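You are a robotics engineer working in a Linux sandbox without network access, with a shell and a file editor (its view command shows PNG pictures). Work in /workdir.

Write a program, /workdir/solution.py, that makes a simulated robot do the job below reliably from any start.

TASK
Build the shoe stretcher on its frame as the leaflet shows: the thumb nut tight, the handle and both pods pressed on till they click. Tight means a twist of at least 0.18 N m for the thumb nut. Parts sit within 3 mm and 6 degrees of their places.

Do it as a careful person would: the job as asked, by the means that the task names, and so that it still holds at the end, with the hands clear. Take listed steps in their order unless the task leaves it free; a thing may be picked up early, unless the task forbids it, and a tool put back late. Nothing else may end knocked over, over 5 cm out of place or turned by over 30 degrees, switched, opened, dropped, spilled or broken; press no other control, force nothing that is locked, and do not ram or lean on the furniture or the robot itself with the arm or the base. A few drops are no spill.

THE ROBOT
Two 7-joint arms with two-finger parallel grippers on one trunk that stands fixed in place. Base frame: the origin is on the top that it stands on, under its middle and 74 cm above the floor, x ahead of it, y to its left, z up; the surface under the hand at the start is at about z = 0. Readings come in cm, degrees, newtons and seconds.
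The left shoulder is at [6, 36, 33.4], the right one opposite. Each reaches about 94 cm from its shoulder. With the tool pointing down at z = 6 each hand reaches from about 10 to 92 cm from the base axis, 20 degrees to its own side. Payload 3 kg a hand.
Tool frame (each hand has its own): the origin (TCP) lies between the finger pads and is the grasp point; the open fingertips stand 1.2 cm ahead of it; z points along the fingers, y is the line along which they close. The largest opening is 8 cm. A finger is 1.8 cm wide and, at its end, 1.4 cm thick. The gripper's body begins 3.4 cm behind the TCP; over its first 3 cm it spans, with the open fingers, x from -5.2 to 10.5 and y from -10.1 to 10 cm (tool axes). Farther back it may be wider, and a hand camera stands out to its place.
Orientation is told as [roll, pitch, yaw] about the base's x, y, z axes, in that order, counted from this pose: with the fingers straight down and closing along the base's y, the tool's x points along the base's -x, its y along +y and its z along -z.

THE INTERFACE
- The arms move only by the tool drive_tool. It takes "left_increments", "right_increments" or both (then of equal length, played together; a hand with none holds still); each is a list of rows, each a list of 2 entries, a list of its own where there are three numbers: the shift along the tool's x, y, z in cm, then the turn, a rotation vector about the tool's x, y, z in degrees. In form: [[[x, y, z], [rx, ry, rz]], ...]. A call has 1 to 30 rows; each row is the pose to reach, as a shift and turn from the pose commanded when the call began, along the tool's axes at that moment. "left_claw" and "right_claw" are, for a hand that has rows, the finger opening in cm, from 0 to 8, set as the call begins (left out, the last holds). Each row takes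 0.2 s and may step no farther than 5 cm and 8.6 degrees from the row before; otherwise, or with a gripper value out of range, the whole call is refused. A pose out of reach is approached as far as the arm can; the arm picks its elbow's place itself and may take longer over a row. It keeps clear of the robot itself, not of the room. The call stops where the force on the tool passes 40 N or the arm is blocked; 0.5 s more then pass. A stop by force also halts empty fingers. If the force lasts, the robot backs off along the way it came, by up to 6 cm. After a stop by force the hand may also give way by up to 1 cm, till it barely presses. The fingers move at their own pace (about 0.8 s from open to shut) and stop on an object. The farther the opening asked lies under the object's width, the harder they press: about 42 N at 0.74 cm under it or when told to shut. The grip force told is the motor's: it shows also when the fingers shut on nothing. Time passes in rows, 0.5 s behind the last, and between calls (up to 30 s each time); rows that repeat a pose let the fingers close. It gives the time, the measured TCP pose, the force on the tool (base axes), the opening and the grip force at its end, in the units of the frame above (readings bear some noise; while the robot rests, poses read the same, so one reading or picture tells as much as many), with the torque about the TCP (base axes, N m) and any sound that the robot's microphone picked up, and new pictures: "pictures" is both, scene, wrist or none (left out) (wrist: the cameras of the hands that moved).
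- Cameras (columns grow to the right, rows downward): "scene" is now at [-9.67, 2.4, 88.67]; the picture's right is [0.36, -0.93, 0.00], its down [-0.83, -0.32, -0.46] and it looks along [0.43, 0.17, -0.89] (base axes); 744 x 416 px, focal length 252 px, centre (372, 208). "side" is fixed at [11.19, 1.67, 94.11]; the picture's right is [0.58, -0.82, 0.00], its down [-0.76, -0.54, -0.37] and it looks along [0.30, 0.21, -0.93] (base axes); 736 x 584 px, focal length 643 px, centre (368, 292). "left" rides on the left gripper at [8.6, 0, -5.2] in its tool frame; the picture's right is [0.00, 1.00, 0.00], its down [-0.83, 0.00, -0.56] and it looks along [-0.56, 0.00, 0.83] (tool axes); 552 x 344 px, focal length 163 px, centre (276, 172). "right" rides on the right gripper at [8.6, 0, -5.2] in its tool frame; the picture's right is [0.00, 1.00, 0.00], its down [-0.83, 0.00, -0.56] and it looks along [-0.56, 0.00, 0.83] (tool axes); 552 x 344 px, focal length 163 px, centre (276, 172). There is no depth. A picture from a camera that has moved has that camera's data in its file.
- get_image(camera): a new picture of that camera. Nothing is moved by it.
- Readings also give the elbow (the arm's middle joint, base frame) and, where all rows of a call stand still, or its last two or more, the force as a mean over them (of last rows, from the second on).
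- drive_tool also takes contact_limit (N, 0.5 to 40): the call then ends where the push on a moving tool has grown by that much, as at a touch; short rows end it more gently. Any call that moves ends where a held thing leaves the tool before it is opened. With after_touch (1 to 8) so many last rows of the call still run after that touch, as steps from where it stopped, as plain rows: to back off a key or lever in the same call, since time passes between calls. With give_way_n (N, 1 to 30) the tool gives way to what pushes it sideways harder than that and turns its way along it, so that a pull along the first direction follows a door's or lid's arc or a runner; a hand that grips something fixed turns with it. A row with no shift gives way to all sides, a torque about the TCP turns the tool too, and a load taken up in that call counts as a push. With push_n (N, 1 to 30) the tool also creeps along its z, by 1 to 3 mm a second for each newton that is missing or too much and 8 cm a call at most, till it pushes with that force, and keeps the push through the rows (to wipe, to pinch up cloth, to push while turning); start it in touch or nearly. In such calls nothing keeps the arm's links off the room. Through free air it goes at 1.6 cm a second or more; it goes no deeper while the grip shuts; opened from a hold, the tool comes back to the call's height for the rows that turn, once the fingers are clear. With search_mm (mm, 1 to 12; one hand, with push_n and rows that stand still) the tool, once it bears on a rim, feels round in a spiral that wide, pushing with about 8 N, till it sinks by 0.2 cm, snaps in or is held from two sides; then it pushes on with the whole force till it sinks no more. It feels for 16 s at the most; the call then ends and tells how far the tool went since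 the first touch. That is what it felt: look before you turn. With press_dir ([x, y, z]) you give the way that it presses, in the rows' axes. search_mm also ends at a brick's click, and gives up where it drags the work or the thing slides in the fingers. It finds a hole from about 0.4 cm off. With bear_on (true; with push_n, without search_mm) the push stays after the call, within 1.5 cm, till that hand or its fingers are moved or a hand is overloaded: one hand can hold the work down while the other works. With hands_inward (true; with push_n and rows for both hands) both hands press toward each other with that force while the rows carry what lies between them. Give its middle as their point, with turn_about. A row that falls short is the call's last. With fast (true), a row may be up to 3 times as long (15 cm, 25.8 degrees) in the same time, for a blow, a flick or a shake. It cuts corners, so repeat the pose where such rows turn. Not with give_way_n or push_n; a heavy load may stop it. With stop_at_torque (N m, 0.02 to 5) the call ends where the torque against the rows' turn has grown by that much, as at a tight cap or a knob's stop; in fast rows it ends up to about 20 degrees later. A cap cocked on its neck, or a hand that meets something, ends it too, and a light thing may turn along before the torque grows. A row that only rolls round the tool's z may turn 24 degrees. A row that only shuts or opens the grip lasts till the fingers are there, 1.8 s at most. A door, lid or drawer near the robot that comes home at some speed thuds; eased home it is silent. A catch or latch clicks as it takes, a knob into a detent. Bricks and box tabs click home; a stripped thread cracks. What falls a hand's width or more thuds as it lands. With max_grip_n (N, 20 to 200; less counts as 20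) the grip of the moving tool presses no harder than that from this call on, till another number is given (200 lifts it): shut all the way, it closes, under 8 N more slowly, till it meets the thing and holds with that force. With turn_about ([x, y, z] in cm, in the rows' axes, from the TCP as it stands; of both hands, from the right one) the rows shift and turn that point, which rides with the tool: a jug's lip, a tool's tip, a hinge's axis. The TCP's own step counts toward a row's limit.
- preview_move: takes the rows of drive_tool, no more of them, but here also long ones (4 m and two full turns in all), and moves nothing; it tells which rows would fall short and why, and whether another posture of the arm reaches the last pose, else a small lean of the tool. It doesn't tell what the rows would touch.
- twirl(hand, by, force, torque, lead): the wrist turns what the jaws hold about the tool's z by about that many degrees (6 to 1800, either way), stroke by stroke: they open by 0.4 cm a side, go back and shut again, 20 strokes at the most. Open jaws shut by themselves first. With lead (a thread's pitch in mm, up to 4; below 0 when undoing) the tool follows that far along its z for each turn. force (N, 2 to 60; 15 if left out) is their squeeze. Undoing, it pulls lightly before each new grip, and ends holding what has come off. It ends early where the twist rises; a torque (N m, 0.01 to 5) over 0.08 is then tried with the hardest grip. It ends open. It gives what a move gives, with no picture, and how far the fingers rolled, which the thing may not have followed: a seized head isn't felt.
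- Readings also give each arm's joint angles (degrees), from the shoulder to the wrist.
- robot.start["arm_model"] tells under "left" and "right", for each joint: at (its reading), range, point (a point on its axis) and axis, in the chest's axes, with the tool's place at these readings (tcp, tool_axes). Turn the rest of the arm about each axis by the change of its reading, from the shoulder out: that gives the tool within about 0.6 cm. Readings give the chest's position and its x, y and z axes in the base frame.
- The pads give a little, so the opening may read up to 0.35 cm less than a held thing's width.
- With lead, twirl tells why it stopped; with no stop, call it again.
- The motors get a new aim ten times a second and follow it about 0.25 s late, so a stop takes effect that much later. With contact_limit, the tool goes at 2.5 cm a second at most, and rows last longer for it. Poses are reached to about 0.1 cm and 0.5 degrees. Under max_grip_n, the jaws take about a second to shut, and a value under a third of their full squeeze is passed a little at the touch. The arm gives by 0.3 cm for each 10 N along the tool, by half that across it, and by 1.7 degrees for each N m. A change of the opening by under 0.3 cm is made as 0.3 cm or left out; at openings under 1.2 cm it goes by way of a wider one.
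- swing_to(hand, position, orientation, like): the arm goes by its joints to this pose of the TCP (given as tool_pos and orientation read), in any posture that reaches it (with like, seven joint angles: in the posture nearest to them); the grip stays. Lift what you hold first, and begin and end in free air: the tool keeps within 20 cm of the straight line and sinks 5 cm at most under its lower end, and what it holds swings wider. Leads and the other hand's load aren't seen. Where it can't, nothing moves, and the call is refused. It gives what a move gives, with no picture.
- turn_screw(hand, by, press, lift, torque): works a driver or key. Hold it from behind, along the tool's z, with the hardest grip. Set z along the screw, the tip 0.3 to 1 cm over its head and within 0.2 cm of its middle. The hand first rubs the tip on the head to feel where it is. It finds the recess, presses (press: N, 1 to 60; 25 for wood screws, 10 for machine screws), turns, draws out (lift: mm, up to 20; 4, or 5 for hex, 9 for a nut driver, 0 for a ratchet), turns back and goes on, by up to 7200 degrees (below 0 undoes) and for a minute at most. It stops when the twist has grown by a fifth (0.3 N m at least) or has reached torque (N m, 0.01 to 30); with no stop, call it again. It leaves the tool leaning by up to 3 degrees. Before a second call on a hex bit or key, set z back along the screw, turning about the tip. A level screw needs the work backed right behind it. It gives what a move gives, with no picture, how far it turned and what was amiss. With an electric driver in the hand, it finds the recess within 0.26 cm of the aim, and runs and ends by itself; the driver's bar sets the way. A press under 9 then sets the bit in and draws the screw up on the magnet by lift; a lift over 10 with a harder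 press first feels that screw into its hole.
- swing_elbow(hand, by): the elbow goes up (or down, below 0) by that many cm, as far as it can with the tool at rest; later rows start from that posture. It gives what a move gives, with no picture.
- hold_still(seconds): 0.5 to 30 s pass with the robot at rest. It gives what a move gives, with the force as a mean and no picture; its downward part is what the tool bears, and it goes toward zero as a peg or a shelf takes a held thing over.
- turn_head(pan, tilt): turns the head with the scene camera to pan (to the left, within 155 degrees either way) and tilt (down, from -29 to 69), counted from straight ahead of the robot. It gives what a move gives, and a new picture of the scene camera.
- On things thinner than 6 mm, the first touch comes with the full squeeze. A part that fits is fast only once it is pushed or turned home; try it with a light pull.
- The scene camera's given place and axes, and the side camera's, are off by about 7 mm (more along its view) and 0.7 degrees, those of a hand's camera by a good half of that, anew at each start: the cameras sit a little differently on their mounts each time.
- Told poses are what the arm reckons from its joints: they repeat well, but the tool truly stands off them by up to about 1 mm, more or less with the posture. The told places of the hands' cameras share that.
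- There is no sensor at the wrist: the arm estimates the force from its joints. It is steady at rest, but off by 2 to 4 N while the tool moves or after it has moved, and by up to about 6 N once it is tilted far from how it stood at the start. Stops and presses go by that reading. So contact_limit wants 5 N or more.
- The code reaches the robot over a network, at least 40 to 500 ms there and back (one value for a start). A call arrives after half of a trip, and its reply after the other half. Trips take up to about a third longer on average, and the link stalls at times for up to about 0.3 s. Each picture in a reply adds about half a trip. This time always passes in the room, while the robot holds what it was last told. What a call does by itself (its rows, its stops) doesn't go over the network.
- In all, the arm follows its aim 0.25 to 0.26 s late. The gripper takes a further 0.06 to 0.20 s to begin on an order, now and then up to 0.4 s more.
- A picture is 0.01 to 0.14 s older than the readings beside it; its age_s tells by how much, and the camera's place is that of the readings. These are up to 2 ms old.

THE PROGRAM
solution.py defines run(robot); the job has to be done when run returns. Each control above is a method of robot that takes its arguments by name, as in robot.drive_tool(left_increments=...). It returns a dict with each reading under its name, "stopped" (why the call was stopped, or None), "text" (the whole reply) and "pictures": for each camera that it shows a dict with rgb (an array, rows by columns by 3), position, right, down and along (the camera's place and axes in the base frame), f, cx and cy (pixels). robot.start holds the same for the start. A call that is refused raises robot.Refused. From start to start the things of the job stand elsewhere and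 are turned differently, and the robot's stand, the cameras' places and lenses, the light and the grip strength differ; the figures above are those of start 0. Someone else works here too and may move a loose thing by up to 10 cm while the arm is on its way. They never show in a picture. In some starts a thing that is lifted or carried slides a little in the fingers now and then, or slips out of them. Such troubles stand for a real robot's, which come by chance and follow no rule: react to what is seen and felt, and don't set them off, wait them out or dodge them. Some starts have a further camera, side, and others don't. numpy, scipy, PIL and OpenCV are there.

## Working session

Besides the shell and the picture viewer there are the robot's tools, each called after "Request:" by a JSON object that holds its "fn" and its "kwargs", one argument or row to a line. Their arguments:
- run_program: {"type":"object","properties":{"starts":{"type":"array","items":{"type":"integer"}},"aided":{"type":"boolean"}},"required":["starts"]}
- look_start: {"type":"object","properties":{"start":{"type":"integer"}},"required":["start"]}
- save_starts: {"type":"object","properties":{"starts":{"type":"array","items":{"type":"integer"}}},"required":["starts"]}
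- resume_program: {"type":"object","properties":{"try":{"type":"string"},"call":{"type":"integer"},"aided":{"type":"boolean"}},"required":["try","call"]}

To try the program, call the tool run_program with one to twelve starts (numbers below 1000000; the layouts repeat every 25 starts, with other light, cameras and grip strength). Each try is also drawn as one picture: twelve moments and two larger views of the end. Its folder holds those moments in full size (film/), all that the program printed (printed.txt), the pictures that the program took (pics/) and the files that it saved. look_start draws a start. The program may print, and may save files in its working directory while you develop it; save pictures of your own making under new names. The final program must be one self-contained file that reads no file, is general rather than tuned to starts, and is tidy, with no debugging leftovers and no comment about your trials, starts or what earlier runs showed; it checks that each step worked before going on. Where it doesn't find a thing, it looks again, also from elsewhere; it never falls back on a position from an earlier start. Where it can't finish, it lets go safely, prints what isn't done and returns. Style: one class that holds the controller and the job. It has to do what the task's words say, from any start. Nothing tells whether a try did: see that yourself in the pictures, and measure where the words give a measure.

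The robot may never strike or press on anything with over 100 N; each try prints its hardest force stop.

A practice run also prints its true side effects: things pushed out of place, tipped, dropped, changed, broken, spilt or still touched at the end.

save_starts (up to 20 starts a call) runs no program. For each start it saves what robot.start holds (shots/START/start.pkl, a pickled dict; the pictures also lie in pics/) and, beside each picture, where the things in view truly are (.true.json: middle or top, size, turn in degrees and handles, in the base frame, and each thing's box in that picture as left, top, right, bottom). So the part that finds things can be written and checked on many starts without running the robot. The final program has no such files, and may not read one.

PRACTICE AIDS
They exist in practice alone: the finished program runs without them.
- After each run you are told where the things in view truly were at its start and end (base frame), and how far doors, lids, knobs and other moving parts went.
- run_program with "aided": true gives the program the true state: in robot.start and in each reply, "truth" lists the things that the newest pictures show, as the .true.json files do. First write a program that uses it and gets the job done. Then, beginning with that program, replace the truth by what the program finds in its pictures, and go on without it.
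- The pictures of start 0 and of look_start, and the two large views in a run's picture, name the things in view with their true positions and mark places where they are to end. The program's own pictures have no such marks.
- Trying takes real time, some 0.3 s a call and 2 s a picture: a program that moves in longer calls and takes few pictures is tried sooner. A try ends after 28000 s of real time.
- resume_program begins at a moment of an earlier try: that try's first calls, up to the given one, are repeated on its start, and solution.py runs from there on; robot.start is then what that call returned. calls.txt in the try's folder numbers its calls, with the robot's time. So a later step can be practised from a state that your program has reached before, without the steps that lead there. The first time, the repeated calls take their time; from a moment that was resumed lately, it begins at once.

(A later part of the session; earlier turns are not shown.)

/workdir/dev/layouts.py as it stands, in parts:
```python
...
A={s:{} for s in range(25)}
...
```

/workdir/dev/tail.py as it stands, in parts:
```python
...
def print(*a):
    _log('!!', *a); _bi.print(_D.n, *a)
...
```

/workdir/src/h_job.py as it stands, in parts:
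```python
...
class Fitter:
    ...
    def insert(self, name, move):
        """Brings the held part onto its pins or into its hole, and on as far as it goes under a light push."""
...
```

```bash
cd /workdir; cat src/g_see.py
```

```text
# ---------------------------------------------------------------- telling where the parts are

FOUND = 1.7
STILL_THERE = 1.3


def covers_of(world, name, point):
    """The triangles of the other things near a point."""
    return np.concatenate([NOTHING] + [carry(T, SHAPES[other].triangles) for other, T in world.items() if other != name
                                       and norm(carry(T, SHAPES[other].centre) - point) < SHAPES[other].radius + 14])


def best_views(views, point, count=4):
    ranked = sorted(views, key=lambda view: -worth(view, point))[:count]
    return [view for view in ranked if worth(view, point) > 0] or ranked[:1]


def merit(shape, T, views, covers):
    """How well the pictures show a thing at a pose: over FOUND where it is there, 3 at the very most."""
    return support(shape, T, views, covers) + np.sum(likeness(shape, T[None], views))


def stance_near(name, T):
    """The way of standing or lying that is like T, or None."""
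    for stance, turned in product(PARTS[name].stances, T @ PARTS[name].alike):
        up = turned[:3, :3] @ stance[2, :3]
        if up[2] > np.cos(np.radians(11)) and abs(turned[2, 3] - stance[2, 3]) < 0.4:
            return at_height(levelled(turned, up, UP), stance[2, 3])
    return None


def filled(world, name, margin):
    """A function that tells which points lie under the table top, or inside or within a margin of the things but one."""
    heights = cv2.dilate(relief({other: T for other, T in world.items() if other != name}).heights, disc(margin))
    return lambda points: points[..., 2] < heights[cells(points)] - 0.3


def sighting(name, candidates, views, world):
    """The best fit from candidate poses, and its merit. The winner is also tried turned round, as it may look alike.

    A usual stance is likelier than any other. A nut with its hub up fits as well as one with its hub hidden, but not the
    other way round, so that fit is favoured most.
    """
    shape, taken = SHAPES[name], filled(world, name, 0)

    def fitted(T):
        centre = carry(T, shape.centre)
        near, covers = best_views(views, centre), covers_of(world, name, centre)
        standing = stance_near(name, T) if name in PARTS else T
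        spread = (1, 1, 0.5, 15, 15, 20) if standing is None else (1, 1, 0.03, 0.5, 0.5, 20)
        T = refine(shape, T if standing is None else standing, near, covers, spread, (0.5, 0.3, 0.2, 0.15))
        score = merit(shape, T, near, covers) - 0.1 * (standing is None) + 0.25 * (name == "nut" and T[2, 0] > 0.5)
        if name in PARTS and not engaged(name, {**world, name: T}):
            score -= 2 * max(taken(carry(T, shape.hull)).mean() - 0.12, 0)
        return score, T

    best = max(map(fitted, candidates), key=lambda fit: fit[0])
    centre = carry(best[1], shape.centre)
    turns = [pose(centre, yaw=yaw) @ pose(-centre) @ best[1] for yaw in LOOKALIKE_TURNS.get(name, ())]
    if name == "nut":
        turns.append(best[1] @ pose((-0.44, 0, 0), yaw=180))
    return max([best, *map(fitted, turns)], key=lambda fit: fit[0])


LOOKALIKE_TURNS = {"frame": (180,), "heel": (90, 180, 270), "yoke": range(60, 360, 60), "handle": (180,),
                   **{name: range(30, 360, 30) for name in SOCKETS}}


def stance_groups(name, seen_before, loose):
    """The ways that a thing may stand, in groups that are each searched for. A loose search also looks on top of things."""
    if name not in PARTS:
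        return [UPRIGHT]
    groups = [PARTS[name].stances]
    if seen_before or loose or SHAPES[name].radius < 2.2:
        groups += [[T] for T in FALLEN[name].poses]
    return [np.array([raised(T, z) for T in group for z in ((0, 0, 1.5, 3, 4.5) if loose else (0,))]) for group in groups]


def best_in(name, groups, views, area, world, loose, rng, hints=()):
    """The best fit of a thing in an area, and its merit."""
    taken = filled(world, name, 0.5)
    candidates = [T for group in groups for T in guesses(SHAPES[name], group, views, area, taken, loose, rng)]
    return sighting(name, [*hints, *candidates], views, world)


def still_there(name, world, view, margin, rng):
    """The pose of a part in a close picture; None if it doesn't show where it was, or shows better by a margin elsewhere."""
    T, shape = world[name], SHAPES[name]
    centre = carry(T, shape.centre)
    score, seen = sighting(name, [T], [view], world)
    groups = [T[None]] + stance_groups(name, False, 0) * int(shape.radius < 2.2)
    rival, other = best_in(name, groups, [view], (centre - 7, centre + 7), world, 0, rng)
    if rival > score and norm(carry(other, shape.centre) - centre) < 0.6:
        score, seen = rival, other
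    return seen if score > max(STILL_THERE, rival - margin) else None


def on_holder(name, T):
    return (stance := stance_near(name, T)) is not None and abs(stance[2, 3] - PARTS[name].stances[0][2, 3]) < 0.1


def holder_under(name, T, before):
    """The pose of the holder that a part lies on. The wheel fits either way round, so the frame's side of the bench decides."""
    flat = pose((*T[:2, 3], 0), yaw=heading(T))
    return flat @ pose((-HOLDERS[name][1], 0, 0))


def nearest_seat(name, T, frame):
    """The seat of a part; a round part keeps the spin that it has at T."""
    seats = frame @ PARTS[name].seat @ PARTS[name].alike
    seat = min(seats, key=lambda seat: apart(seat, T)[1])
    return seat if len(seats) == 1 else shifted(levelled(T, T[:3, 0], seat[:3, 0]), seat[:3, 3] - T[:3, 3])


def way_of(name, world):
    return world["frame"][:3, :3] @ PARTS[name].way


def lag(name, T, seat, way):
    """How far the leading point of a part at T still is from its seat."""
    return (carry(seat, PARTS[name].lead) - carry(T, PARTS[name].lead)) @ way


def engaged(name, world):
    """Whether a part is on its pins or in its hole, however far."""
    item, T, way = PARTS[name], world[name], way_of(name, world)
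    seat = nearest_seat(name, T, world["frame"])
    miss = carry(seat, item.lead) - carry(T, item.lead)
    return -0.5 < miss @ way < item.gate and norm(np.cross(miss, way)) < 0.4 and apart(T, seat)[1] < 15


def assembly_seen(world, mounted, view):
    """The pose of the frame in one picture, told by the frame and all that is mounted on it, if enough of them shows."""
    things = [(SHAPES[name], world[name], covers_of(world, name, carry(world[name], SHAPES[name].centre)))
              for name in ("frame", *mounted)]
    found = joined([match(shape, T, view, covers, 0.25) for shape, T, covers in things])
    trust = np.clip((found.length * found.sure).sum() / 120, 0.1, 1)
    return correction(things, [view], trust * np.repeat([0.1, 0.2], 3), (0.25, 0.15, 0.15), view.tool) @ world["frame"]


def best_fit(name, starts, view, world, spread, pivot):
    """The support and the pose of the best fit of a part to one picture. The first of the starts is the likeliest."""
    shape, covers = SHAPES[name], covers_of(world, name, starts[0][:3, 3])
    fits = [refine(shape, start, [view], covers, spread, (0.4, 0.3, 0.2, 0.15, 0.15), pivot) for start in starts]
    scores = [support(shape, fit, [view], covers) - 0.08 * bool(k) for k, fit in enumerate(fits)]
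    return max(scores), fits[np.argmax(scores)]


def held_seen(name, T, world, view):
    """The support and the pose of a held part that may have slid or tipped since it was at T. A rod's slide doesn't show."""
    slides = (0,) if name == "spindle" else (0, 0.4, -0.4, 0.8)
    changes = [pose((0, 0, slide)) for slide in slides]
    changes += [pose(pitch=7 * side) for side in (-1, 1) if SHAPES[name].radius > 2.2]
    changes += [pose((0.3 * side, 0, 0)) for side in (-1, 1) if name in HALVES]
    starts = [view.tool @ change @ inv(view.tool) @ T for change in changes]
    return best_fit(name, starts, view, world, (0.08, 0.05, 0.02 + max(slides) / 4, 1.5, 4, 1.5), view.tool)


def seated_seen(name, seat, world, view):
    """The support and the pose of a part that should be on its seat, or on the way there."""
    way = way_of(name, world)
    starts = [shifted(seat, -way * gap) for gap in np.arange(0, PARTS[name].gate + 0.2, 0.45)]
    lead = pose(carry(seat, PARTS[name].lead))
    return best_fit(name, starts, view, world, np.r_[0.05 + 0.25 * np.abs(way), 1.5, 1.5, 1.5], lead)
```

```bash
cd /workdir; cat src/h_job.py
```

```text
# ---------------------------------------------------------------- the robot at work

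SURVEY = ((-16, -2, 19, 0), (2, -2, 14, 0), (24, -2, 19, 0), (29, -1, 19, -90), (3, -1, 14, -90), (-15, -1, 19, -90),
          (-14, -4, 19, -179), (0, 1, 14, -179), (22, -1, 19, -179))
SWEEP = ((0.2, 0.2), (0.2, 0.5), (0.2, 0.8), (0.5, 0.8), (0.8, 0.8), (0.75, 0.5), (0.8, 0.2), (0.5, 0.2))
PROBES = ((0, 0), (0, 0), (0.17, 0), (-0.17, 0), (0, 0.17), (0, -0.17))
SEATED = 0.22
SHOWN = 0.37


class Fitter:
    """Drives the arms through the job, one at a time. A step that goes wrong raises RuntimeError and is tried afresh."""

    def __init__(self, robot):
        self.robot, self.state = robot, robot.start
        self.arms = [arm_of(robot.start, hand) for hand in ("left", "right")]
        self.world = {}
        self.lost, self.stuck, self.fast = set(PARTS), set(), set()
        self.leads = {}
        self.mounted = []
        self.held = None
        self.clicks = 0
        self.misses, self.doubts = Counter(), Counter()
        self.rng = np.random.default_rng(0)

    # ------------------------------------------------------------ moving

    def reading(self, key):
        return self.state[f"{self.arm.hand}_{key}"]

    @property
    def tool(self):
        return tool_pose(self.reading("tool_pos"), *self.reading("orientation"))

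    @property
    def joints(self):
        return np.array([self.reading("joint angles")], float)

    @property
    def opening(self):
        return self.reading("opening")

    @property
    def load(self):
        return carry(self.held.pose, SHAPES[self.held.name].hull) if self.held else NO_LOAD

    def ground(self):
        return terrain(self.world, self.held and self.held.name)

    def listen(self, reply):
        self.clicks += any(word in str(reply.get("heard")) for word in ("snap", "click"))

    def note(self, state):
        """Takes in the reply to a move and notices a part that has slipped."""
        self.state = state
        self.listen(state)
        if self.held and (self.opening < 0.3 or "left the tool" in (state["stopped"] or "")):
            name = self.held.name
            self.world[name], self.held = self.tool @ self.held.pose, None
            self.lost.add(name)
            raise RuntimeError(f"the {name} slipped out of the fingers")

    def drive(self, path, opening=None, **options):
        """Plays poses as rows and tells whether all of them were played."""
        if opening is not None:
            options[f"{self.arm.hand}_claw"] = float(np.clip(opening, 0, 8))
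        for first in range(0, len(path), 20):
            rows = [step_of(inv(self.tool) @ T).reshape(2, 3).tolist() for T in path[first:first + 20]]
            self.note(self.robot.drive_tool(**{f"{self.arm.hand}_increments": rows}, **options))
            if self.state["stopped"] or any("out of reach" in key for key in self.state):
                return False
        return True

    def move(self, *goals, **options):
        return self.drive(through(self.tool, *goals), **options)

    def ease(self, goal, force=8, step=0.35):
        """Moves gently and stops at a touch."""
        return self.drive(line(self.tool, goal, step, 2), contact_limit=force)

    def set_fingers(self, opening):
        self.drive([self.tool], opening)

    def travel(self, goal, ahead=(), opening=None, hint=np.zeros((0, 7))):
        """Goes to a pose clear of everything, in a posture from which the poses ahead can be followed."""
        ground = self.ground()
        for _ in range(3):
            now = leeway(self.arm, ground, self.joints)[0]
            for way in ways(ground, self.tool, goal, max(self.opening, opening or 0), self.load):
                least, joints = follow(self.arm, ground, self.joints, through(self.tool, *way, goal))
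                if least[0] > min(0, now - 0.2) and follow(self.arm, ground, joints, ahead)[0] > 0:
                    if way[0][2, 3] > self.tool[2, 3] + 0.3:
                        self.move(way[0])
                    if self.move(*way[1:], goal, opening=opening):
                        return
                    break
            if not self.swing(ground, *arrivals(self.arm, ground, goal, ahead, hint)):
                break
            if self.move(*way_out(self.arm, ground, goal, self.load)[::-1], goal, opening=opening):
                return
        raise RuntimeError("no way to a pose was found")

    def swing(self, ground, ends, leeways):
        """Swings the arm, high over the table, into one of some postures; tells whether it got there."""
        for tried in range(min(len(ends) + 1, 4) if len(ends) else 0):
            self.drive(way_out(self.arm, ground, self.tool, self.load))
            for stops in islice(swings(self.arm, ground, self.joints[0], ends, leeways), tried, tried + 1):
                with suppress(self.robot.Refused):
                    for joints, tool in zip(stops, forward(self.arm, stops)[0]):
                        angles = Rotation.from_matrix((tool @ DOWN)[:3, :3]).as_euler("xyz", degrees=True)
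                        self.note(self.robot.swing_to(hand=self.arm.hand, position=tool[:3, 3].tolist(),
                                                      orientation=angles.tolist(), like=joints.tolist()))
                    return True
        return False

    def park(self):
        parked = np.array([PARKED[self.arm.hand]], float)
        if not self.swing(self.ground(), parked, np.zeros(1)):
            self.travel(forward(self.arm, parked)[0][0])

    def use(self, arm):
        if arm is not self.arm:
            self.park()
            self.arm = arm

    def visit(self, goals, onward, opening):
        """Takes an arm to one of some poses, from which it can go on by a shift; gives that pose."""
        ground = self.ground()
        for arm in sorted(self.arms, key=lambda arm: arm is not self.arm):
            costs = cramp(arm, ground, goals, opening, opening) + turns_between(self.tool[None], goals)[0] / 45 + goals[:, 2, 3] / 2
            for goal in goals[np.argsort(costs)[:min(np.isfinite(costs).sum(), 5)]]:
                ahead = through(goal, shifted(goal, onward))
                if len(arrivals(arm, ground, goal, ahead, self.joints)[0]):
                    with suppress(RuntimeError):
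                        self.use(arm)
                        self.travel(goal, ahead, opening)
                        return goal
        raise RuntimeError("no arm gets to a place")

    # ------------------------------------------------------------ looking

    def look(self):
        reply = self.robot.get_image(camera=self.arm.hand)
        self.listen(reply)
        return make_view(reply["pictures"][self.arm.hand], self.tool, self.opening, self.arm.mount)

    def peek(self, place, yaws):
        """A list with a picture of a place, taken with one of some headings of the hand; empty if no arm gets there."""
        with suppress(RuntimeError):
            self.visit(lookouts(self.ground(), place, yaws), 0 * UP, 8)
            return [self.look()]
        return []

    def place(self, name, T):
        """Notes where a part is. If it lies on its holder, that and the other part on it have come along."""
        before, self.world[name] = self.world.get(name), T
        self.lost.discard(name)
        self.leads.pop(name, None)
        if name in HOLDERS and on_holder(name, T):
            holder, old = HOLDERS[name][0], self.world.get(HOLDERS[name][0])
            self.world[holder] = holder_under(name, T, old)
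            for other in HOLDERS.keys() & self.world.keys() - {name, *self.mounted}:
                if HOLDERS[other][0] == holder and before is not None and apart(before, T)[0] > 0.8 and on_holder(other, self.world[other]):
                    self.world[other] = self.world[holder] @ inv(old) @ self.world[other]

    def search(self, name, views, area, hints=(), tries=(0,)):
        """Looks for a thing in an area of the pictures, once for each looseness. A doubtful match is kept as a lead."""
        others, fits = {other: T for other, T in self.world.items() if other not in self.lost}, []
        for loose in tries:
            fits.append(best_in(name, stance_groups(name, name in self.world, loose), views, area, others, loose, self.rng, hints))
            if fits[-1][0] > FOUND - 0.08 * min(self.doubts[name], 4):
                self.place(name, fits[-1][1])
                return True
        self.leads[name] = max(fits, key=lambda fit: fit[0])[1]
        return False

    def bench(self):
        return self.world["frame"][:2, 3] + ((-30, -27), (29, 38))

    def survey(self):
        """Finds the frame, sets the cameras right by it and finds the parts round it."""
        left, right = self.arms
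        self.arm = right
        self.move(at_height(self.tool, 36), forward(right, np.array([PARKED["right"]]))[0][0])
        self.arm = left
        for x, y in product((36, 42, 31), (22, 45, 0)):
            self.move(tool_pose((x, y, 32)))
            if self.search("frame", [self.look()], ((15, y - 42), (55, y + 42))):
                break
            self.doubts["frame"] += y == 0
        else:
            raise RuntimeError("the frame was not found")
        views = []
        for dy, dx, z, yaw in SURVEY:
            x, y = self.world["frame"][:2, 3] + (dx, dy)
            self.move(tool_pose((x, y, z), yaw=max(yaw, np.degrees(np.arctan2(y - 36, x - 6)) - 200)))
            views.append(self.look())
        _, self.world["frame"], left.mount = calibrate(self.world["frame"], views, left.mount, self.rng)
        views += self.calibrate_right()
        for name in ("spindle", "wheel", "handle", "yoke", *HALVES, "heel", "nut", *SOCKETS):
            holder, x = HOLDERS.get(name, (None, 0))
            hints = [self.world[holder] @ pose((x, 0, 0)) @ PARTS[name].stances[0]] if holder in self.world else []
            self.search(name, views, self.bench(), hints, (0, 0, 0))

    def calibrate_right(self):
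        """Sets the right hand's camera right and gives its pictures. That arm stays unused if it can't see the frame well."""
        frame, right, views = self.world["frame"], self.arms.pop(), []
        if norm(frame[:2, 3] - right.base) < 75:
            self.use(right)
            for yaw in (-90, 0, 90, 170):
                with suppress(RuntimeError):
                    self.travel(tool_pose((*frame[:2, 3] - (0, 3), 15), yaw=yaw))
                    views.append(self.look())
        if len(views) > 2:
            fit, _, right.mount = calibrate(frame, views, right.mount, self.rng)
            if fit > 0.55:
                self.arms.append(right)
                return views
        self.use(self.arms[0])
        return []

    def find(self, name):
        """Looks for a part from several sides of the place where it seemed to be, and then all over the bench."""
        views, lead = [], self.leads.pop(name, self.world.get(name))
        centre, hints = carry(lead, SHAPES[name].centre), [lead]
        seat = nearest_seat(name, lead, self.world["frame"])
        for yaw in heading(self.tool @ DOWN) + np.array([0, -90, 90, 180]):
            for view in self.peek(centre, yaw + np.array([0, -30, 30])):
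                views.append(view)
                if norm((seat[:3, 3] - centre)[:2]) < 8:
                    hints.append(seated_seen(name, seat, self.world, view)[1])
                if len(views) > 1 and self.search(name, views, (centre - 13, centre + 13), hints, [int(len(views) > 2)]):
                    return
        low, high = self.bench()
        for shares in SWEEP:
            views += self.peek(np.r_[low + (high - low) * self.rng.normal(shares, 0.04), 0], np.arange(0, 360, 45))
        if not self.search(name, views, self.bench(), hints, (0, 0, 1, 1)):
            self.doubts[name] += 1
            raise RuntimeError(f"the {name} was not found")

    def measure(self):
        """The pose of the held part and that of its seat, both from one picture."""
        held, view = self.held, self.look()
        held.support, self.world[held.name] = held_seen(held.name, self.tool @ held.pose, self.world, view)
        held.pose = inv(self.tool) @ self.world[held.name]
        frame = assembly_seen(self.world, self.mounted, view)
        return self.world[held.name], nearest_seat(held.name, self.world[held.name], frame)

    def check(self, name):
        """How far a part that was let go still is from its seat. The frame has play in its tray, so its pose is kept up."""
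        view = self.look()
        frame = assembly_seen(self.world, self.mounted, view)
        seat = nearest_seat(name, self.world[name], frame)
        score, T = seated_seen(name, seat, self.world, view)
        if score < SHOWN:
            self.lost.add(name)
            raise RuntimeError(f"the {name} does not show on its seat")
        self.world[name] = T
        level = at_height(pose(frame[:3, 3], yaw=heading(frame)), 0)
        motion = self.world["frame"] @ nudge(step_of(inv(self.world["frame"]) @ level) / 2) @ inv(self.world["frame"])
        self.world.update({other: motion @ self.world[other] for other in ("frame", *self.mounted)})
        return lag(name, T, seat, way_of(name, self.world))

    # ------------------------------------------------------------ taking and putting down

    def approach(self, name, move):
        """Hovers over a part and gives the tool pose that meets it, or None if it no longer lies as the move has it."""
        hover = backed(move.take)
        self.use(move.arm)
        self.travel(hover, through(hover, move.take) + move.path, move.grip.opening, move.postures)
        seen = still_there(name, self.world, self.look(), 0.15 + 0.08 * self.doubts[name], self.rng)
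        if seen is None:
            self.doubts[name] += 1
            self.lost.add(name)
            return None
        self.world[name] = min(seen @ PARTS[name].alike, key=lambda T: apart(T @ move.grip.tool, move.take)[1])
        take = self.world[name] @ move.grip.tool
        shift, turn = apart(take, move.take)
        if shift > 0.6 or turn > 12:
            return None
        self.move(backed(take, 3))
        return take

    def shove(self, name, move, start):
        slide = move.put[:3, 3] - move.take[:3, 3]
        self.lost.add(name)
        clear = self.ease(start)
        if clear:
            self.ease(shifted(start, slide), 12)
            self.world[name] = move.end
            self.move(shifted(self.tool, -0.4 * unit(slide)))
        self.back_out()
        if not clear:
            raise RuntimeError(f"the fingers did not get behind the {name}")

    def pick(self, name, grip, take):
        """Takes hold of a part; one that is stuck on the frame is drawn off."""
        if self.ease(take, 10) or apart(self.tool, take)[0] < 0.35:
            self.set_fingers(0)
        if not max(grip.width - 0.7, 0.3) < self.opening < grip.width + grip.play:
            self.set_fingers(grip.opening)
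            self.back_out()
            self.lost.add(name)
            raise RuntimeError(f"the {name} did not come between the fingers")
        _, T = best_fit(name, [take @ grip.holds], self.look(), self.world, (0.15, 0.15, 0.04, 1.5, 1.5, 4), None)
        self.held = Record(name=name, grip=grip, origin=take @ grip.holds, pose=inv(self.tool) @ T)
        if name in self.stuck:
            self.stuck.remove(name)
            self.ease(shifted(self.tool, -way_of(name, self.world) * (PARTS[name].gate + GATE_GAP)), 15)

    def let_go(self, gap):
        name = self.held.name
        self.world[name], self.held = self.tool @ self.held.pose, None
        self.set_fingers(self.opening + gap)

    def back_out(self):
        self.drive(line(self.tool, backed(self.tool), 1.2, 2))

    def put_down(self, end):
        name = self.held.name
        self.travel(raised(end @ inv(self.held.pose), 2), [end @ inv(self.held.pose)])
        self.measure()
        put = end @ inv(self.held.pose)
        self.move(raised(put, 1))
        self.ease(raised(put, -0.05))
        self.let_go(1.2)
        self.back_out()
        self.world[name] = end

    def put_back(self):
        """Puts the held part down where it was taken or, failing that, on whatever lies under it."""
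        name = self.held.name
        self.lost.add(name)
        with suppress(RuntimeError):
            self.put_down(self.held.origin)
        if self.held:
            self.ease(raised(self.tool, -carry(self.tool, self.load)[:, 2].min()))
            self.let_go(1.2)
            self.back_out()

    # ------------------------------------------------------------ mounting

    def aim(self, name, way, aside):
        """Brings the held part in line with its seat, just before it meets anything; gives its lag.

        Tiny moves stick, so each correction comes with a run-up.
        """
        item = PARTS[name]
        for remaining in range(4, -1, -1):
            T, seat = self.measure()
            if apart(self.held.pose, self.held.grip.holds)[1] > 20 or self.held.support < SHOWN:
                raise RuntimeError(f"the {name} has turned in the fingers")
            goal = shifted(seat, aside - way * (item.gate + GATE_GAP))
            miss = carry(goal, item.lead) - carry(T, item.lead)
            straight = apart(T, goal)[1] < item.lax
            if not remaining or (straight and norm(np.cross(miss, way)) < 0.07 and abs(miss @ way) < 0.3):
                return lag(name, T, seat, way)
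            tool = shifted(self.tool, miss) if straight else goal @ inv(self.held.pose)
            self.move(shifted(tool, -way * RUN_UP), tool)

    def advance(self, name, way, distance, force, step):
        """Moves the held part along its way till it touches; gives its lag."""
        self.ease(shifted(self.tool, way * distance), force, step)
        return lag(name, *self.measure(), way)

    def insert(self, name, move):
        """Brings the held part onto its pins or into its hole, and on as far as it goes under a light push."""
        item, way = PARTS[name], way_of(name, self.world)
        before = shifted(move.put, -way * (item.gate + GATE_GAP + RUN_UP - item.drop))
        self.travel(before, through(before, move.put))
        inside = item.gate - item.entry
        for _ in range(4):
            probe = np.insert(PROBES[self.misses[name] % len(PROBES)], np.abs(item.way).argmax(), 0)
            left = self.aim(name, way, self.world["frame"][:3, :3] @ probe)
            if name == "handle":
                self.push(way, 18, search_mm=3)
                left = lag(name, *self.measure(), way)
            else:
                left = self.advance(name, way, left - inside, 7, 0.15)
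            if inside + 0.25 < left < item.gate - 0.12:
                left = self.advance(name, way, left - inside, 13, 0.15)
            if left < inside + 0.25:
                break
            self.misses[name] += 1
            self.move(shifted(self.tool, -way * (item.gate + GATE_GAP + RUN_UP - left)))
        else:
            raise RuntimeError(f"the {name} would not go on")
        for force in (9, 14):
            if left > item.drop + 0.15 and name not in ("nut", *SOCKETS):
                left = self.advance(name, way, left - item.drop, force, 0.3)

    def shake_down(self, name):
        """Swings a toe half to and fro between the open fingers till it finds its short pin."""
        middle = self.tool
        for reach in (0.5, 0.9):
            if self.check(name) > 0.5:
                for side in (1, -1, 0):
                    self.ease(middle @ pose((0, side * reach, 0)), 7, 0.15)

    def push(self, way, force=30, **options):
        self.drive([self.tool] * 15, push_n=force, press_dir=(way @ self.tool[:3, :3]).tolist(), **options)

    def press(self, name):
        """Presses a part home with the shut fingers."""
        way, clicks = way_of(name, self.world), self.clicks
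        seat = seat_of(name, self.world)
        point = carry(seat, PARTS[name].press) - way * lag(name, self.world[name], seat, way)
        level = abs(way[2]) < 0.5
        touch = point + (0.6 * UP - 0.95 * way if level else 1.2 * UP)
        start = self.visit(np.array([tool_pose(touch - 2 * way, yaw=heading(self.world["frame"]) + yaw)
                                     for yaw in range(0, 360, 180 if level else 30)]), 2.5 * way, 0)
        self.ease(shifted(start, 2.1 * way))
        if name in CLICKING:
            self.push(way)
        else:
            self.ease(shifted(self.tool, way * PARTS[name].gate), 15)
        self.move(start, raised(start, 2))
        if self.clicks > clicks:
            self.fast.add(name)

    def tighten(self):
        """Turns the nut, which is between the fingers, down its stud. The twist counts only with the fingers clear of the pins."""
        over = seat_of("nut", self.world)[:3, 3] + 1.25 * UP
        for _ in range(8):
            self.note(self.robot.twirl(hand=self.arm.hand, by=720, force=20, torque=0.3, lead=1.0))
            if "torque asked" in self.state["text"] and self.tool[2, 3] > over[2] - 0.42:
                self.fast.add("nut")
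            if "nut" in self.fast or self.opening < 1:
                break
            self.set_fingers(3.7)
            self.move(tool_pose(over, yaw=heading(self.tool @ DOWN)))

    def mount(self, name, move):
        """Mounts the held part and lets go of it."""
        clicks = self.clicks
        self.insert(name, move)
        if name == "handle" and self.clicks == clicks:
            self.push(way_of(name, self.world))
        if self.clicks > clicks:
            self.fast.add(name)
        if name == "nut":
            self.world[name], self.held = self.tool @ self.held.pose, None
            self.tighten()
        elif name in HALVES:
            self.let_go(0.5)
            self.shake_down(name)
        else:
            self.let_go(0.7)
        self.back_out()

    def home(self, name):
        """Whether a part is home: a click tells that, else the picture does, and the nut has to be tight as well."""
        if name in CLICKING:
            if name not in self.fast:
                self.check(name)
            return name in self.fast
        return self.check(name) < SEATED and (name != "nut" or name in self.fast)

    def finish(self, name):
        """Presses or turns a part that is on its way till it is home."""
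        for remaining in range(3, -1, -1):
            if self.home(name):
                self.world[name] = nearest_seat(name, self.world[name], self.world["frame"])
                self.mounted.append(name)
                return
            if remaining and name == "nut":
                grip = PARTS[name].grips[0]
                goal = self.visit(backed(self.world[name] @ PARTS[name].alike @ grip.tool, 4.9), -4.5 * UP, grip.opening)
                self.fast.discard(name)
                self.ease(backed(goal, -4.5))
                self.tighten()
                self.back_out()
            elif remaining:
                self.press(name)
        self.lost.add(name)
        if name != "nut":
            self.stuck.add(name)
        raise RuntimeError(f"the {name} would not go home")

    # ------------------------------------------------------------ the job

    def carry_out(self, name, move):
        """Shoves a part, or takes it and mounts it or puts it down elsewhere. If that fails, it goes back where it was."""
        try:
            take = self.approach(name, move)
            if take is None:
                print(f"The {name} does not lie where it seemed to.")
            elif move.kind == "shove":
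                self.shove(name, move, take)
            else:
                self.pick(name, move.grip, take)
                self.mount(name, move) if move.kind == "mount" else self.put_down(move.end)
                if move.kind == "right":
                    self.lost.add(name)
            return take is not None
        except RuntimeError:
            move.arm.mishaps.append(move.take)
            if self.held:
                move.arm.mishaps.append(move.put)
                self.put_back()
            raise

    def bring_on(self, name):
        if name in self.lost:
            self.find(name)
        if not engaged(name, self.world):
            self.stuck.discard(name)
        if name in self.stuck or not engaged(name, self.world):
            move = next_move(self.arms, name, self.world, name in self.stuck)
            if not move:
                self.lost.add(name)
                self.stuck.discard(name)
                raise RuntimeError(f"there is no way to take the {name}")
            if not self.carry_out(name, move) or move.kind != "mount":
                return
        self.finish(name)

    def prepare(self, name):
        """Makes sure of a part's place, and takes a small part out of a place that the assembly would wall in."""
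        for _ in range(4):
            try:
                if name in self.lost:
                    self.find(name)
                move = name in ("heel", "nut", *SOCKETS) and early_move(self.arms, name, self.world)
                if not move or (self.carry_out(name, move) and move.kind == "stage"):
                    return
            except RuntimeError as trouble:
                print(f"Trying again: {trouble}.")

    def work(self):
        self.survey()
        for name in sorted(ORDER, key=lambda name: name not in self.lost):
            self.prepare(name)
        for name in ORDER:
            for _ in range(16):
                try:
                    self.bring_on(name)
                except RuntimeError as trouble:
                    print(f"Trying again: {trouble}.")
                if name in self.mounted:
                    break
            else:
                raise RuntimeError(f"the {name} could not be mounted")

    def run(self):
        try:
            self.work()
        except (RuntimeError, self.robot.Refused) as trouble:
            print(f"Stopped: {trouble}.")
        with suppress(RuntimeError, self.robot.Refused):
            if "frame" in self.world:
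                self.drive(way_out(self.arm, self.ground(), self.tool))
        missing = [name for name in ORDER if name not in self.mounted]
        print(f"Not done: {', '.join(missing)}." if missing else "The shoe stretcher is built.")


def run(robot):
    Fitter(robot).run()
```

```bash
cd /workdir; cat dev/tail.py; cat dev/layouts.py; cat dev/mock.py; cat /tmp/edit.py; ls dev runs
```

```text
# ======================= development tail (never in the final file)
import pickle as _pk, time as _tm, traceback as _tb, builtins as _bi
np.set_printoptions(precision=2, suppress=True, linewidth=220)
_TN = {'left toe half':'left half','right toe half':'right half','heel block':'heel','cone spindle':'spindle','knurled wheel':'wheel','yoke plate':'yoke','thumb nut':'nut','stretcher handle':'handle','white bunion pod':'white pod','blue bunion pod':'blue pod','stretcher frame':'frame','spindle rest':'rest','fittings board':'board'}
_D = Record(n=0, clock=0, truth={}, f=None, looks=[], me=None, texts=[])
def _log(*a):
    if _D.f is None: _D.f = open('log.txt', 'w')
    _bi.print('%3d %5.0f' % (_D.n, _D.clock), *a, file=_D.f, flush=True)
def print(*a):
    _log('!!', *a); _bi.print(_D.n, *a)
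def _ori(T): return ','.join('%d' % round(x) for x in Rotation.from_matrix((T @ DOWN)[:3, :3]).as_euler('xyz', degrees=True))
def _tr(name):
    t = _D.truth.get(name)
    return '' if not t else 'TRUE@%d %s' % (t[0], ' '.join(str(v) for k, v in t[1].items() if k in ('centre', 'yaw', 'tilt')))
class _Robot:
    def __init__(s, r): s.r = r; s.start = r.start; s.Refused = r.Refused
    def __getattr__(s, k):
        def f(**kw):
            _D.n += 1
            try: l = getattr(s.r, k)(**kw)
            except s.Refused as e: _log(k, 'REFUSED', str(e)[:200]); raise
            T = l.get('truth') or []
            for t in (T['things'] if isinstance(T, dict) else T):
                if t['name'] in _TN: _D.truth[_TN[t['name']]] = (_D.n, t)
            if 'left_tool_pos' in l:
                _D.clock = l['clock']
                extra = {a: str(v)[:150] for a, v in l.items() if not (a.startswith(('left_', 'right_', 'chest', 'head', 'stopped in')) or a in ('text', 'pictures', 'truth', 'clock', 'stopped', 'stops so far') or 'joints allow' in a)}
                h = kw.get('hand') or ('right' if 'right_increments' in kw else 'left')
                o = {a: (len(v) if 'incr' in a else np.round(v, 1).tolist() if not isinstance(v, str) else v) for a, v in kw.items() if a not in ('hand', 'position', 'orientation', 'like')}
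                _log('  .', h[0].upper(), k[:5], ' '.join('%s=%s' % (a.replace(h + '_', '')[:4], v) for a, v in o.items()), '>', l[h + '_tool_pos'], l[h + '_orientation'], 'F', l[h + '_ft_force'], 'o', l[h + '_opening'], 'q', ' '.join('%d' % x for x in l[h + '_joint angles']), 'STOP ' + l['stopped'][:90] if l['stopped'] else '', extra or '')
                _D.texts.append((_D.n, l['text']))
            return l
        return f
def _wrap(name, after):
    own = hasattr(Fitter, name)
    old = getattr(Fitter, name) if own else globals()[name]
    def new(*a, **k):
        t = _tm.process_time(); r = old(*a, **k); after(r, _tm.process_time() - t, *a, **k); return r
    setattr(Fitter, name, new) if own else globals().__setitem__(name, new)
def _mv(r, t, chain, name, *a): _log('PLAN', name, r and '%s c%.1f take %s %s put %s %s w%.1f n%d' % (r.arm.hand + ' ' + r.kind, r.cost, r.take[:3, 3], _ori(r.take), r.put[:3, 3], _ori(r.put), r.grip.opening, len(r.path)), '%.1fs' % t)
_wrap('next_move', _mv); _wrap('early_move', _mv)
_wrap('sighting', lambda r, t, name, c, v, w: _log('SEE', name, '%.2f' % r[0], carry(r[1], SHAPES[name].centre), 'hd %.0f up %s' % (heading(r[1]), r[1][2, :3]), len(v), _tr(name)))
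_wrap('look', lambda r, t, me: _D.looks.append(dict(n=_D.n, tool=r.tool, opening=me.opening, mount=me.arm.mount, hand=me.arm.hand, world=dict(me.world), held=me.held and dict(vars(me.held)), truth={k: v[1] for k, v in _D.truth.items() if v[0] == _D.n})))
def _meas(r, t, me):
    T, seat = r; n = me.held.name; way = way_of(n, me.world); L = PARTS[n].lead; miss = carry(seat, L) - carry(T, L)
    fr = carry(seat, L) - carry(nearest_seat(n, T, me.world['frame']), L)
    _log('MEAS', n, 's%.2f' % me.held.support, 'slid', step_of(me.held.pose @ me.held.grip.tool).round(2), 'miss', miss, step_of(seat @ inv(T))[3:].round(1), 'fr', fr, 'c', carry(T, SHAPES[n].centre), _tr(n))
_wrap('measure', _meas)
_wrap('seated_seen', lambda r, t, name, seat, w, v: _log('SEAT', name, 's%.2f' % r[0], 'off', carry(r[1], PARTS[name].lead) - carry(seat, PARTS[name].lead), step_of(r[1] @ inv(seat))[3:].round(1), _tr(name)))
_run = run
def run(robot):
    try: (_main if '_main' in globals() else _run)(_Robot(robot))
    except Exception: _log(_tb.format_exc()); _bi.print(_tb.format_exc()[-120:])
    finally:
        _log('END cpu %.0f' % _tm.process_time()); _pk.dump(_D.looks, open('looks.pkl', 'wb')); _pk.dump(_D.texts, open('texts.pkl', 'wb'))
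import json,glob,pickle,os
names={'left toe half':'LT','right toe half':'RT','heel block':'heel','cone spindle':'sp','knurled wheel':'wh','yoke plate':'yk','thumb nut':'nut','stretcher handle':'hd','white bunion pod':'W','blue bunion pod':'B','stretcher frame':'fr','fittings board':'bd'}
A={s:{} for s in range(25)}
for g in glob.glob('/workdir/shots/*/pics/*.true.json'):
    s=int(g.split('/')[3])%25
    d=json.load(open(g)); d=d['things'] if isinstance(d,dict) else d
    for t in d: A[s][t['name']]=t
if __name__=='__main__':
  for s,T in A.items():
    fy=T['stretcher frame']['centre'][1] if 'stretcher frame' in T else round(T['leaflet']['centre'][1]-2.2,1) if 'leaflet' in T else 0
    print(s,'fy',fy,' '.join(f"{v}({T[k]['centre'][0]:.0f},{T[k]['centre'][1]-fy:.0f},{T[k].get('yaw',0):.0f})" if k in T else v+'?' for k,v in names.items() if v not in('fr','bd')))
"""Kinematic dry run of the job on true layouts, without vision."""
exec(open('/workdir/dev/t_plan.py').read().split("if __name__")[0])
class Robot:
    class Refused(Exception): pass
    def __init__(s): s.q={h:np.array([S[h+'_joint angles']]) for h in ('left','right')}; s.arm=dict(zip(s.q,arms)); s.o={h:8 for h in s.q}; s.w=0; s.n=0; s.swings=0; s.start=S; s.short=0
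    def read(s,**k):
        for h in s.q:
            T=forward(s.arm[h],s.q[h])[0][0]
            k.update({h+'_tool_pos':T[:3,3],h+'_orientation':Rotation.from_matrix((T@DOWN)[:3,:3]).as_euler('xyz',degrees=True),h+'_joint angles':s.q[h][0],h+'_opening':s.o[h],h+'_ft_force':[0,0,0]})
        return {'stopped':None,'heard':'snap','text':'torque asked',**k}
    def drive_tool(s,**k):
        h='left' if 'left_increments' in k else 'right'
        s.n+=1; T=forward(s.arm[h],s.q[h])[0][0]; last=np.zeros(6)
        if h+'_claw' in k: s.o[h]=max(k[h+'_claw'],s.w); s.w=0
        for r in k[h+'_increments']:
            d,a=apart(nudge(last),nudge(np.ravel(r))); last=np.ravel(r); assert d<=5 and a<=8.6,(d,a)
            q,ok=inverse(s.arm[h],T@nudge(last),s.q[h],12)
            if not ok[0]: s.short+=1; return s.read(**{'out of reach':1})
            s.q[h]=q
        if 'search_mm' in k: s.q[h]=inverse(s.arm[h],T@pose(1.7*np.array(k['press_dir'])),s.q[h],12)[0]
        return s.read()
    def swing_to(s,hand,like,**k): s.q[hand]=np.array([like]); s.swings+=1; return s.read()
    def twirl(s,hand,**k): s.o[hand]+=.8; return s.read()
class Dry(Fitter):
    def look(s): return None
    def survey(s):
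        s.world=dict(s.true); s.lost=set(); s.arm=s.arms[1]; s.move(forward(s.arm,np.array([PARKED['right']]))[0][0]); s.arm=s.arms[0]; s.move(tool_pose((36,22,30)))
        if norm(s.world['frame'][:2,3]-s.arms[1].base)>75: s.arms.pop()
    def travel(s,goal,ahead=(),*a,**k):
        try: Fitter.travel(s,goal,ahead,*a,**k)
        except RuntimeError:
            if len(sys.argv)>2:
                g=s.ground(); tops,least=arrivals(s.arm,g,goal,ahead,a[1] if len(a)>1 else s.joints)
                builtins.print('FAIL',sys._getframe(1).f_code.co_name,s.arm.hand,'held',bool(s.held),s.joints.round(),s.tool[:3,3],'->',goal[:3,3],ori(goal),'tops',tops[:2].round().tolist(),least[:2],'swings',len(list(islice(swings(s.arm,g,s.joints[0],tops,least),3))),'short',s.robot.short)
            raise
    def find(s,name): s.lost.discard(name)
    def pick(s,name,move): s.robot.width=move.grip.width; s.notes.append((name[:2] if move.arm.hand=='left' else name[:2].upper())+{'mount':'','stage':'*','right':'^'}[move.kind]+'%.0f'%move.cost); s.hovering=True; Fitter.pick(s,name,move)
    def shove(s,name,move): s.notes.append(name[:2]+'>%.0f'%move.cost); Fitter.shove(s,name,move)
    def set_fingers(s,o):
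        if o==0 and getattr(s,'hovering',0): s.robot.w=s.robot.width; s.hovering=False
        Fitter.set_fingers(s,o)
    def measure(s):
        n=s.held.name; T=s.world[n]=s.tool@s.held.pose; s.held.support=1
        return T,nearest_seat(n,T,s.world['frame'])
    def check(s,n): s.world[n]=nearest_seat(n,s.world[n],s.world['frame']); return 0
def still_there(name,w,*a): return w[name]
def best_fit(name,c,*a): return 1,c[0]
import builtins
for k in eval(sys.argv[1]):
    r=Robot(); me=Dry(r); me.true=layout(k); me.notes=[]; t=time.time()
    def print(*a):
        m=' '.join(map(str,a)).replace('Trying again: ',''); me.notes.append('!'+m[:26]+'!')
        if 'no way to take' in m or me.notes.count(me.notes[-1])>2: raise KeyError
    try: me.work()
    except (KeyError,RuntimeError): pass
    builtins.print(k,' '.join(me.notes)[:400],'| calls',r.n,'swings',r.swings,'short',r.short,'%.0fs'%(time.time()-t),flush=True)
def sub(f,old,new,count=1):
    p='/workdir/src/'+f; s=open(p).read()
    assert s.count(old)>=1,(f,old[:60]); assert count==0 or s.count(old)==count,(f,old[:60],s.count(old))
    open(p,'w').write(s.replace(old,new))
def between(f,a,b,new):
    p='/workdir/src/'+f; s=open(p).read(); i=s.index(a); j=s.index(b,i+1) if b else len(s)
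    open(p,'w').write(s[:i]+new+s[j:])
dev:
ba.py
base.py
db.pk
ed.py
ex2.py
g_half.py
g_lathe.py
g_rest.py
g_toe.py
geo.py
gfit.py
half3.pk
layouts.py
lg.sh
lib.py
lint.py
m.py
mock.py
mockall.sh
ms.sh
rect.py
t_asm.py
t_cal.py
t_col.py
t_dbg.py
t_dbg2.py
t_dbg3.py
t_fall.py
t_find.py
t_fing.py
t_fit.py
t_flip.py
t_held.py
t_held2.py
t_hover.py
t_ik.py
t_kin.py
t_map.py
t_near.py
t_nut.py
t_plan.py
t_pod.py
t_rest.py
t_right.py
t_shove.py
t_slide.py
t_still.py
t_which.py
tail.py
toe.pk
toe2.pk
tri.py
v_at.py
v_look.py
v_raw.py
v_true.py
x_grip.py
x_noise.py
x_park.py
x_search.py

runs:
003_start6
004_start0
005_start0
007_start0
008_start20
009_start0
010_start0
011_start0
012_start0
013_start0
014_start0
015_start0
016_start0
017_start2
018_start0
019_start101
019_start103
019_start106
019_start107
019_start109
019_start113
019_start114
019_start116
019_start117
019_start120
019_start123
019_start124
020_start1
020_start10
020_start12
020_start18
020_start21
020_start6
023_start19
023_start3
024_start1
024_start10
024_start12
024_start19
024_start2
024_start8
025_start12
026_start2
027_start1
027_start10
027_start12
027_start19
027_start2
027_start8
028_start0
028_start1
028_start12
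028_start19
028_start2
028_start5
029_start5
030_start14
031_start53
031_start56
031_start57
031_start59
031_start63
031_start64
031_start66
031_start67
031_start68
031_start70
031_start73
031_start74
```

```bash
cd /workdir; cat dev/t_plan.py | head -60; python - <<'E'
import sys; sys.path.insert(0,'dev')
from layouts import *
for s,T in A.items():
    f=lambda k:(T[k]['centre'][0],T[k]['centre'][1],T[k].get('yaw')) if k in T else None
    print(s,f('stretcher frame'),'bd',f('fittings board'),'wh',f('knurled wheel'),'yk',f('yoke plate'),'rest',f('spindle rest'),'sp',f('cone spindle'))
E
```

```text
exec(open('/workdir/dev/lib.py').read())
from layouts import A
S=pickle.load(open('/workdir/shots/0/start.pkl','rb')); arms=[arm_of(S,h) for h in ('left','right')]
def layout(s):
    W={TN[k]:true_pose(TN[k],t) for k,t in A[s].items() if k in TN}
    if 'frame' not in W: W['frame']=pose((36.5,(lambda y:y if y>0 else y+55)(A[s]['leaflet']['centre'][1]-2.2),0),yaw=-90)
    W['rest']=at_height(W['spindle'],0); W['board']=at_height(W['yoke'],0); W['wheel']=W['board']@pose((-6.4,0,3.4))
    return W
def desc(m): return '%.1f'%m.cost+(' [%s > %s n%d]'%(ori(m.take),ori(m.put),len(m.path)) if V else '')
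def ori(T): return ','.join('%d'%round(x) for x in Rotation.from_matrix((T@DOWN)[:3,:3]).as_euler('xyz',degrees=True))
if __name__=='__main__':
  V=len(sys.argv)>2
  for s in eval(sys.argv[1]):
    W=layout(s); o=[]; t=time.time()
    for n in ('heel','nut','white pod','blue pod'):
        m=early_move(arms,n,W)
        if m: W[n]=m.end; o.append(n[:2]+' EARLY '+desc(m))
    for n in PARTS:
        m=next_move(arms,n,W)
        if m and not m.mounting: W[n]=m.end; o.append(n[:2]+' ST '+desc(m)); m=next_move(arms,n,W)
        else: o.append(n[:2]+' '+(desc(m) if m else 'XXX'))
        W[n]=seat_of(n,W)
    print(s,'|'.join(o),'%.0fs'%(time.time()-t),flush=True)
0 (36.5, 14.8, -90.0) bd (49.0, 22.0, -88.0) wh (48.7, 32.0, 92.0) yk (48.9, 25.6, -88.0) rest None sp (25.7, 26.8, 77.0)
1 (36.5, 14.8, -90.0) bd (50.0, 25.5, -89.0) wh (49.8, 35.5, 148.0) yk (49.9, 29.2, -89.0) rest (27.9, 29.3, -92.0) sp (27.8, 25.8, 88.0)
2 (36.5, 9.8, -90.0) bd (46.4, 19.9, -83.0) wh (45.2, 29.8, 97.0) yk (45.9, 23.5, -83.0) rest None sp (24.1, 20.3, 87.0)
3 (36.5, 9.8, -90.0) bd (47.8, 18.8, -86.0) wh (47.0, 28.8, 94.0) yk (47.5, 22.5, -86.0) rest None sp (28.0, 24.7, 88.0)
4 (36.5, 9.8, -90.0) bd (44.7, 17.8, -89.0) wh (44.6, 27.8, 91.0) yk (44.7, 21.5, -89.0) rest None sp (18.8, 18.5, 78.0)
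5 (36.5, 9.8, -90.0) bd None wh (45.4, 27.7, 85.0) yk (44.9, 21.3, -94.0) rest None sp (28.3, 19.6, 89.0)
6 (36.5, 29.8, -90.0) bd (45.0, 37.7, -90.0) wh (44.9, 47.7, 90.0) yk (45.0, 41.4, -90.0) rest (20.5, 39.7, -67.0) sp (21.9, 36.4, 113.0)
7 None bd (45.3, 22.9, -88.0) wh (45.0, 33.0, 92.0) yk (45.2, 26.6, -88.0) rest (22.2, 31.9, -68.0) sp (23.5, 28.6, 112.0)
8 (36.5, 9.8, -90.0) bd (49.1, 18.4, -86.0) wh (48.5, 28.4, 94.0) yk (48.9, 22.1, -86.0) rest None sp (18.5, 16.8, 73.0)
9 (36.5, 9.8, -90.0) bd (48.7, 19.2, -83.0) wh (47.4, 29.1, 97.0) yk (48.2, 22.8, -83.0) rest (27.1, 23.5, -98.0) sp (26.6, 19.9, 82.0)
10 None bd None wh (49.6, 27.1, 87.0) yk (49.3, 20.8, -93.0) rest None sp (20.5, 20.4, 72.0)
11 (36.5, 9.8, -90.0) bd None wh (48.9, 31.5, 85.0) yk (48.3, 25.2, -95.0) rest None sp (22.8, 17.9, 79.0)
12 (36.5, 9.8, -90.0) bd (48.4, 18.7, -85.0) wh (47.4, 28.6, 95.0) yk (48.0, 22.3, -85.0) rest None sp (20.0, 17.1, 76.0)
13 (36.5, 9.8, -90.0) bd None wh (43.6, 33.3, 101.0) yk (44.8, 27.1, -79.0) rest None sp (17.4, 14.8, 66.0)
14 None bd (47.2, 24.4, -101.0) wh (49.2, 34.2, 79.0) yk (48.0, 28.0, -101.0) rest None sp (25.4, 19.8, 89.0)
15 None bd None wh (48.5, 28.5, 90.0) yk (48.5, 22.2, -90.0) rest None sp (22.2, 14.1, 98.0)
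16 None bd None wh (48.9, 37.6, 84.0) yk (49.0, 31.2, -89.0) rest (21.8, 31.2, -72.0) sp (23.0, 27.8, 108.0)
17 (36.5, 9.8, -90.0) bd (49.8, 17.6, -87.0) wh (49.3, 27.6, 93.0) yk (49.6, 21.2, -87.0) rest None sp (27.0, 22.1, 99.0)
18 (36.5, 9.8, -90.0) bd (50.1, 19.6, -90.0) wh (50.1, 29.7, 90.0) yk (50.1, 23.3, -90.0) rest None sp (27.7, 20.5, 98.0)
19 None bd None wh (48.8, 27.7, 91.0) yk (48.9, 21.4, -89.0) rest None sp (20.2, 18.0, 79.0)
20 None bd None wh (49.0, 48.0, 92.0) yk (49.2, 41.6, -88.0) rest None sp (22.1, 39.3, 96.0)
21 (36.5, 9.8, -90.0) bd None wh (44.0, 32.0, 100.0) yk (45.1, 25.7, -80.0) rest None sp (26.0, 15.8, 90.0)
22 (36.5, 9.8, -90.0) bd (47.6, 17.8, -89.0) wh (47.5, 27.8, 91.0) yk (47.6, 21.4, -89.0) rest (26.1, 25.7, -82.0) sp (26.6, 22.1, 98.0)
23 (36.5, 14.8, -90.0) bd (46.0, 23.7, -88.0) wh (45.7, 33.7, 92.0) yk (45.9, 27.4, -88.0) rest None sp (22.9, 20.9, 104.0)
24 None bd None wh (47.2, 57.5, 98.0) yk (48.0, 51.2, -82.0) rest None sp (20.9, 44.4, 96.0)
```

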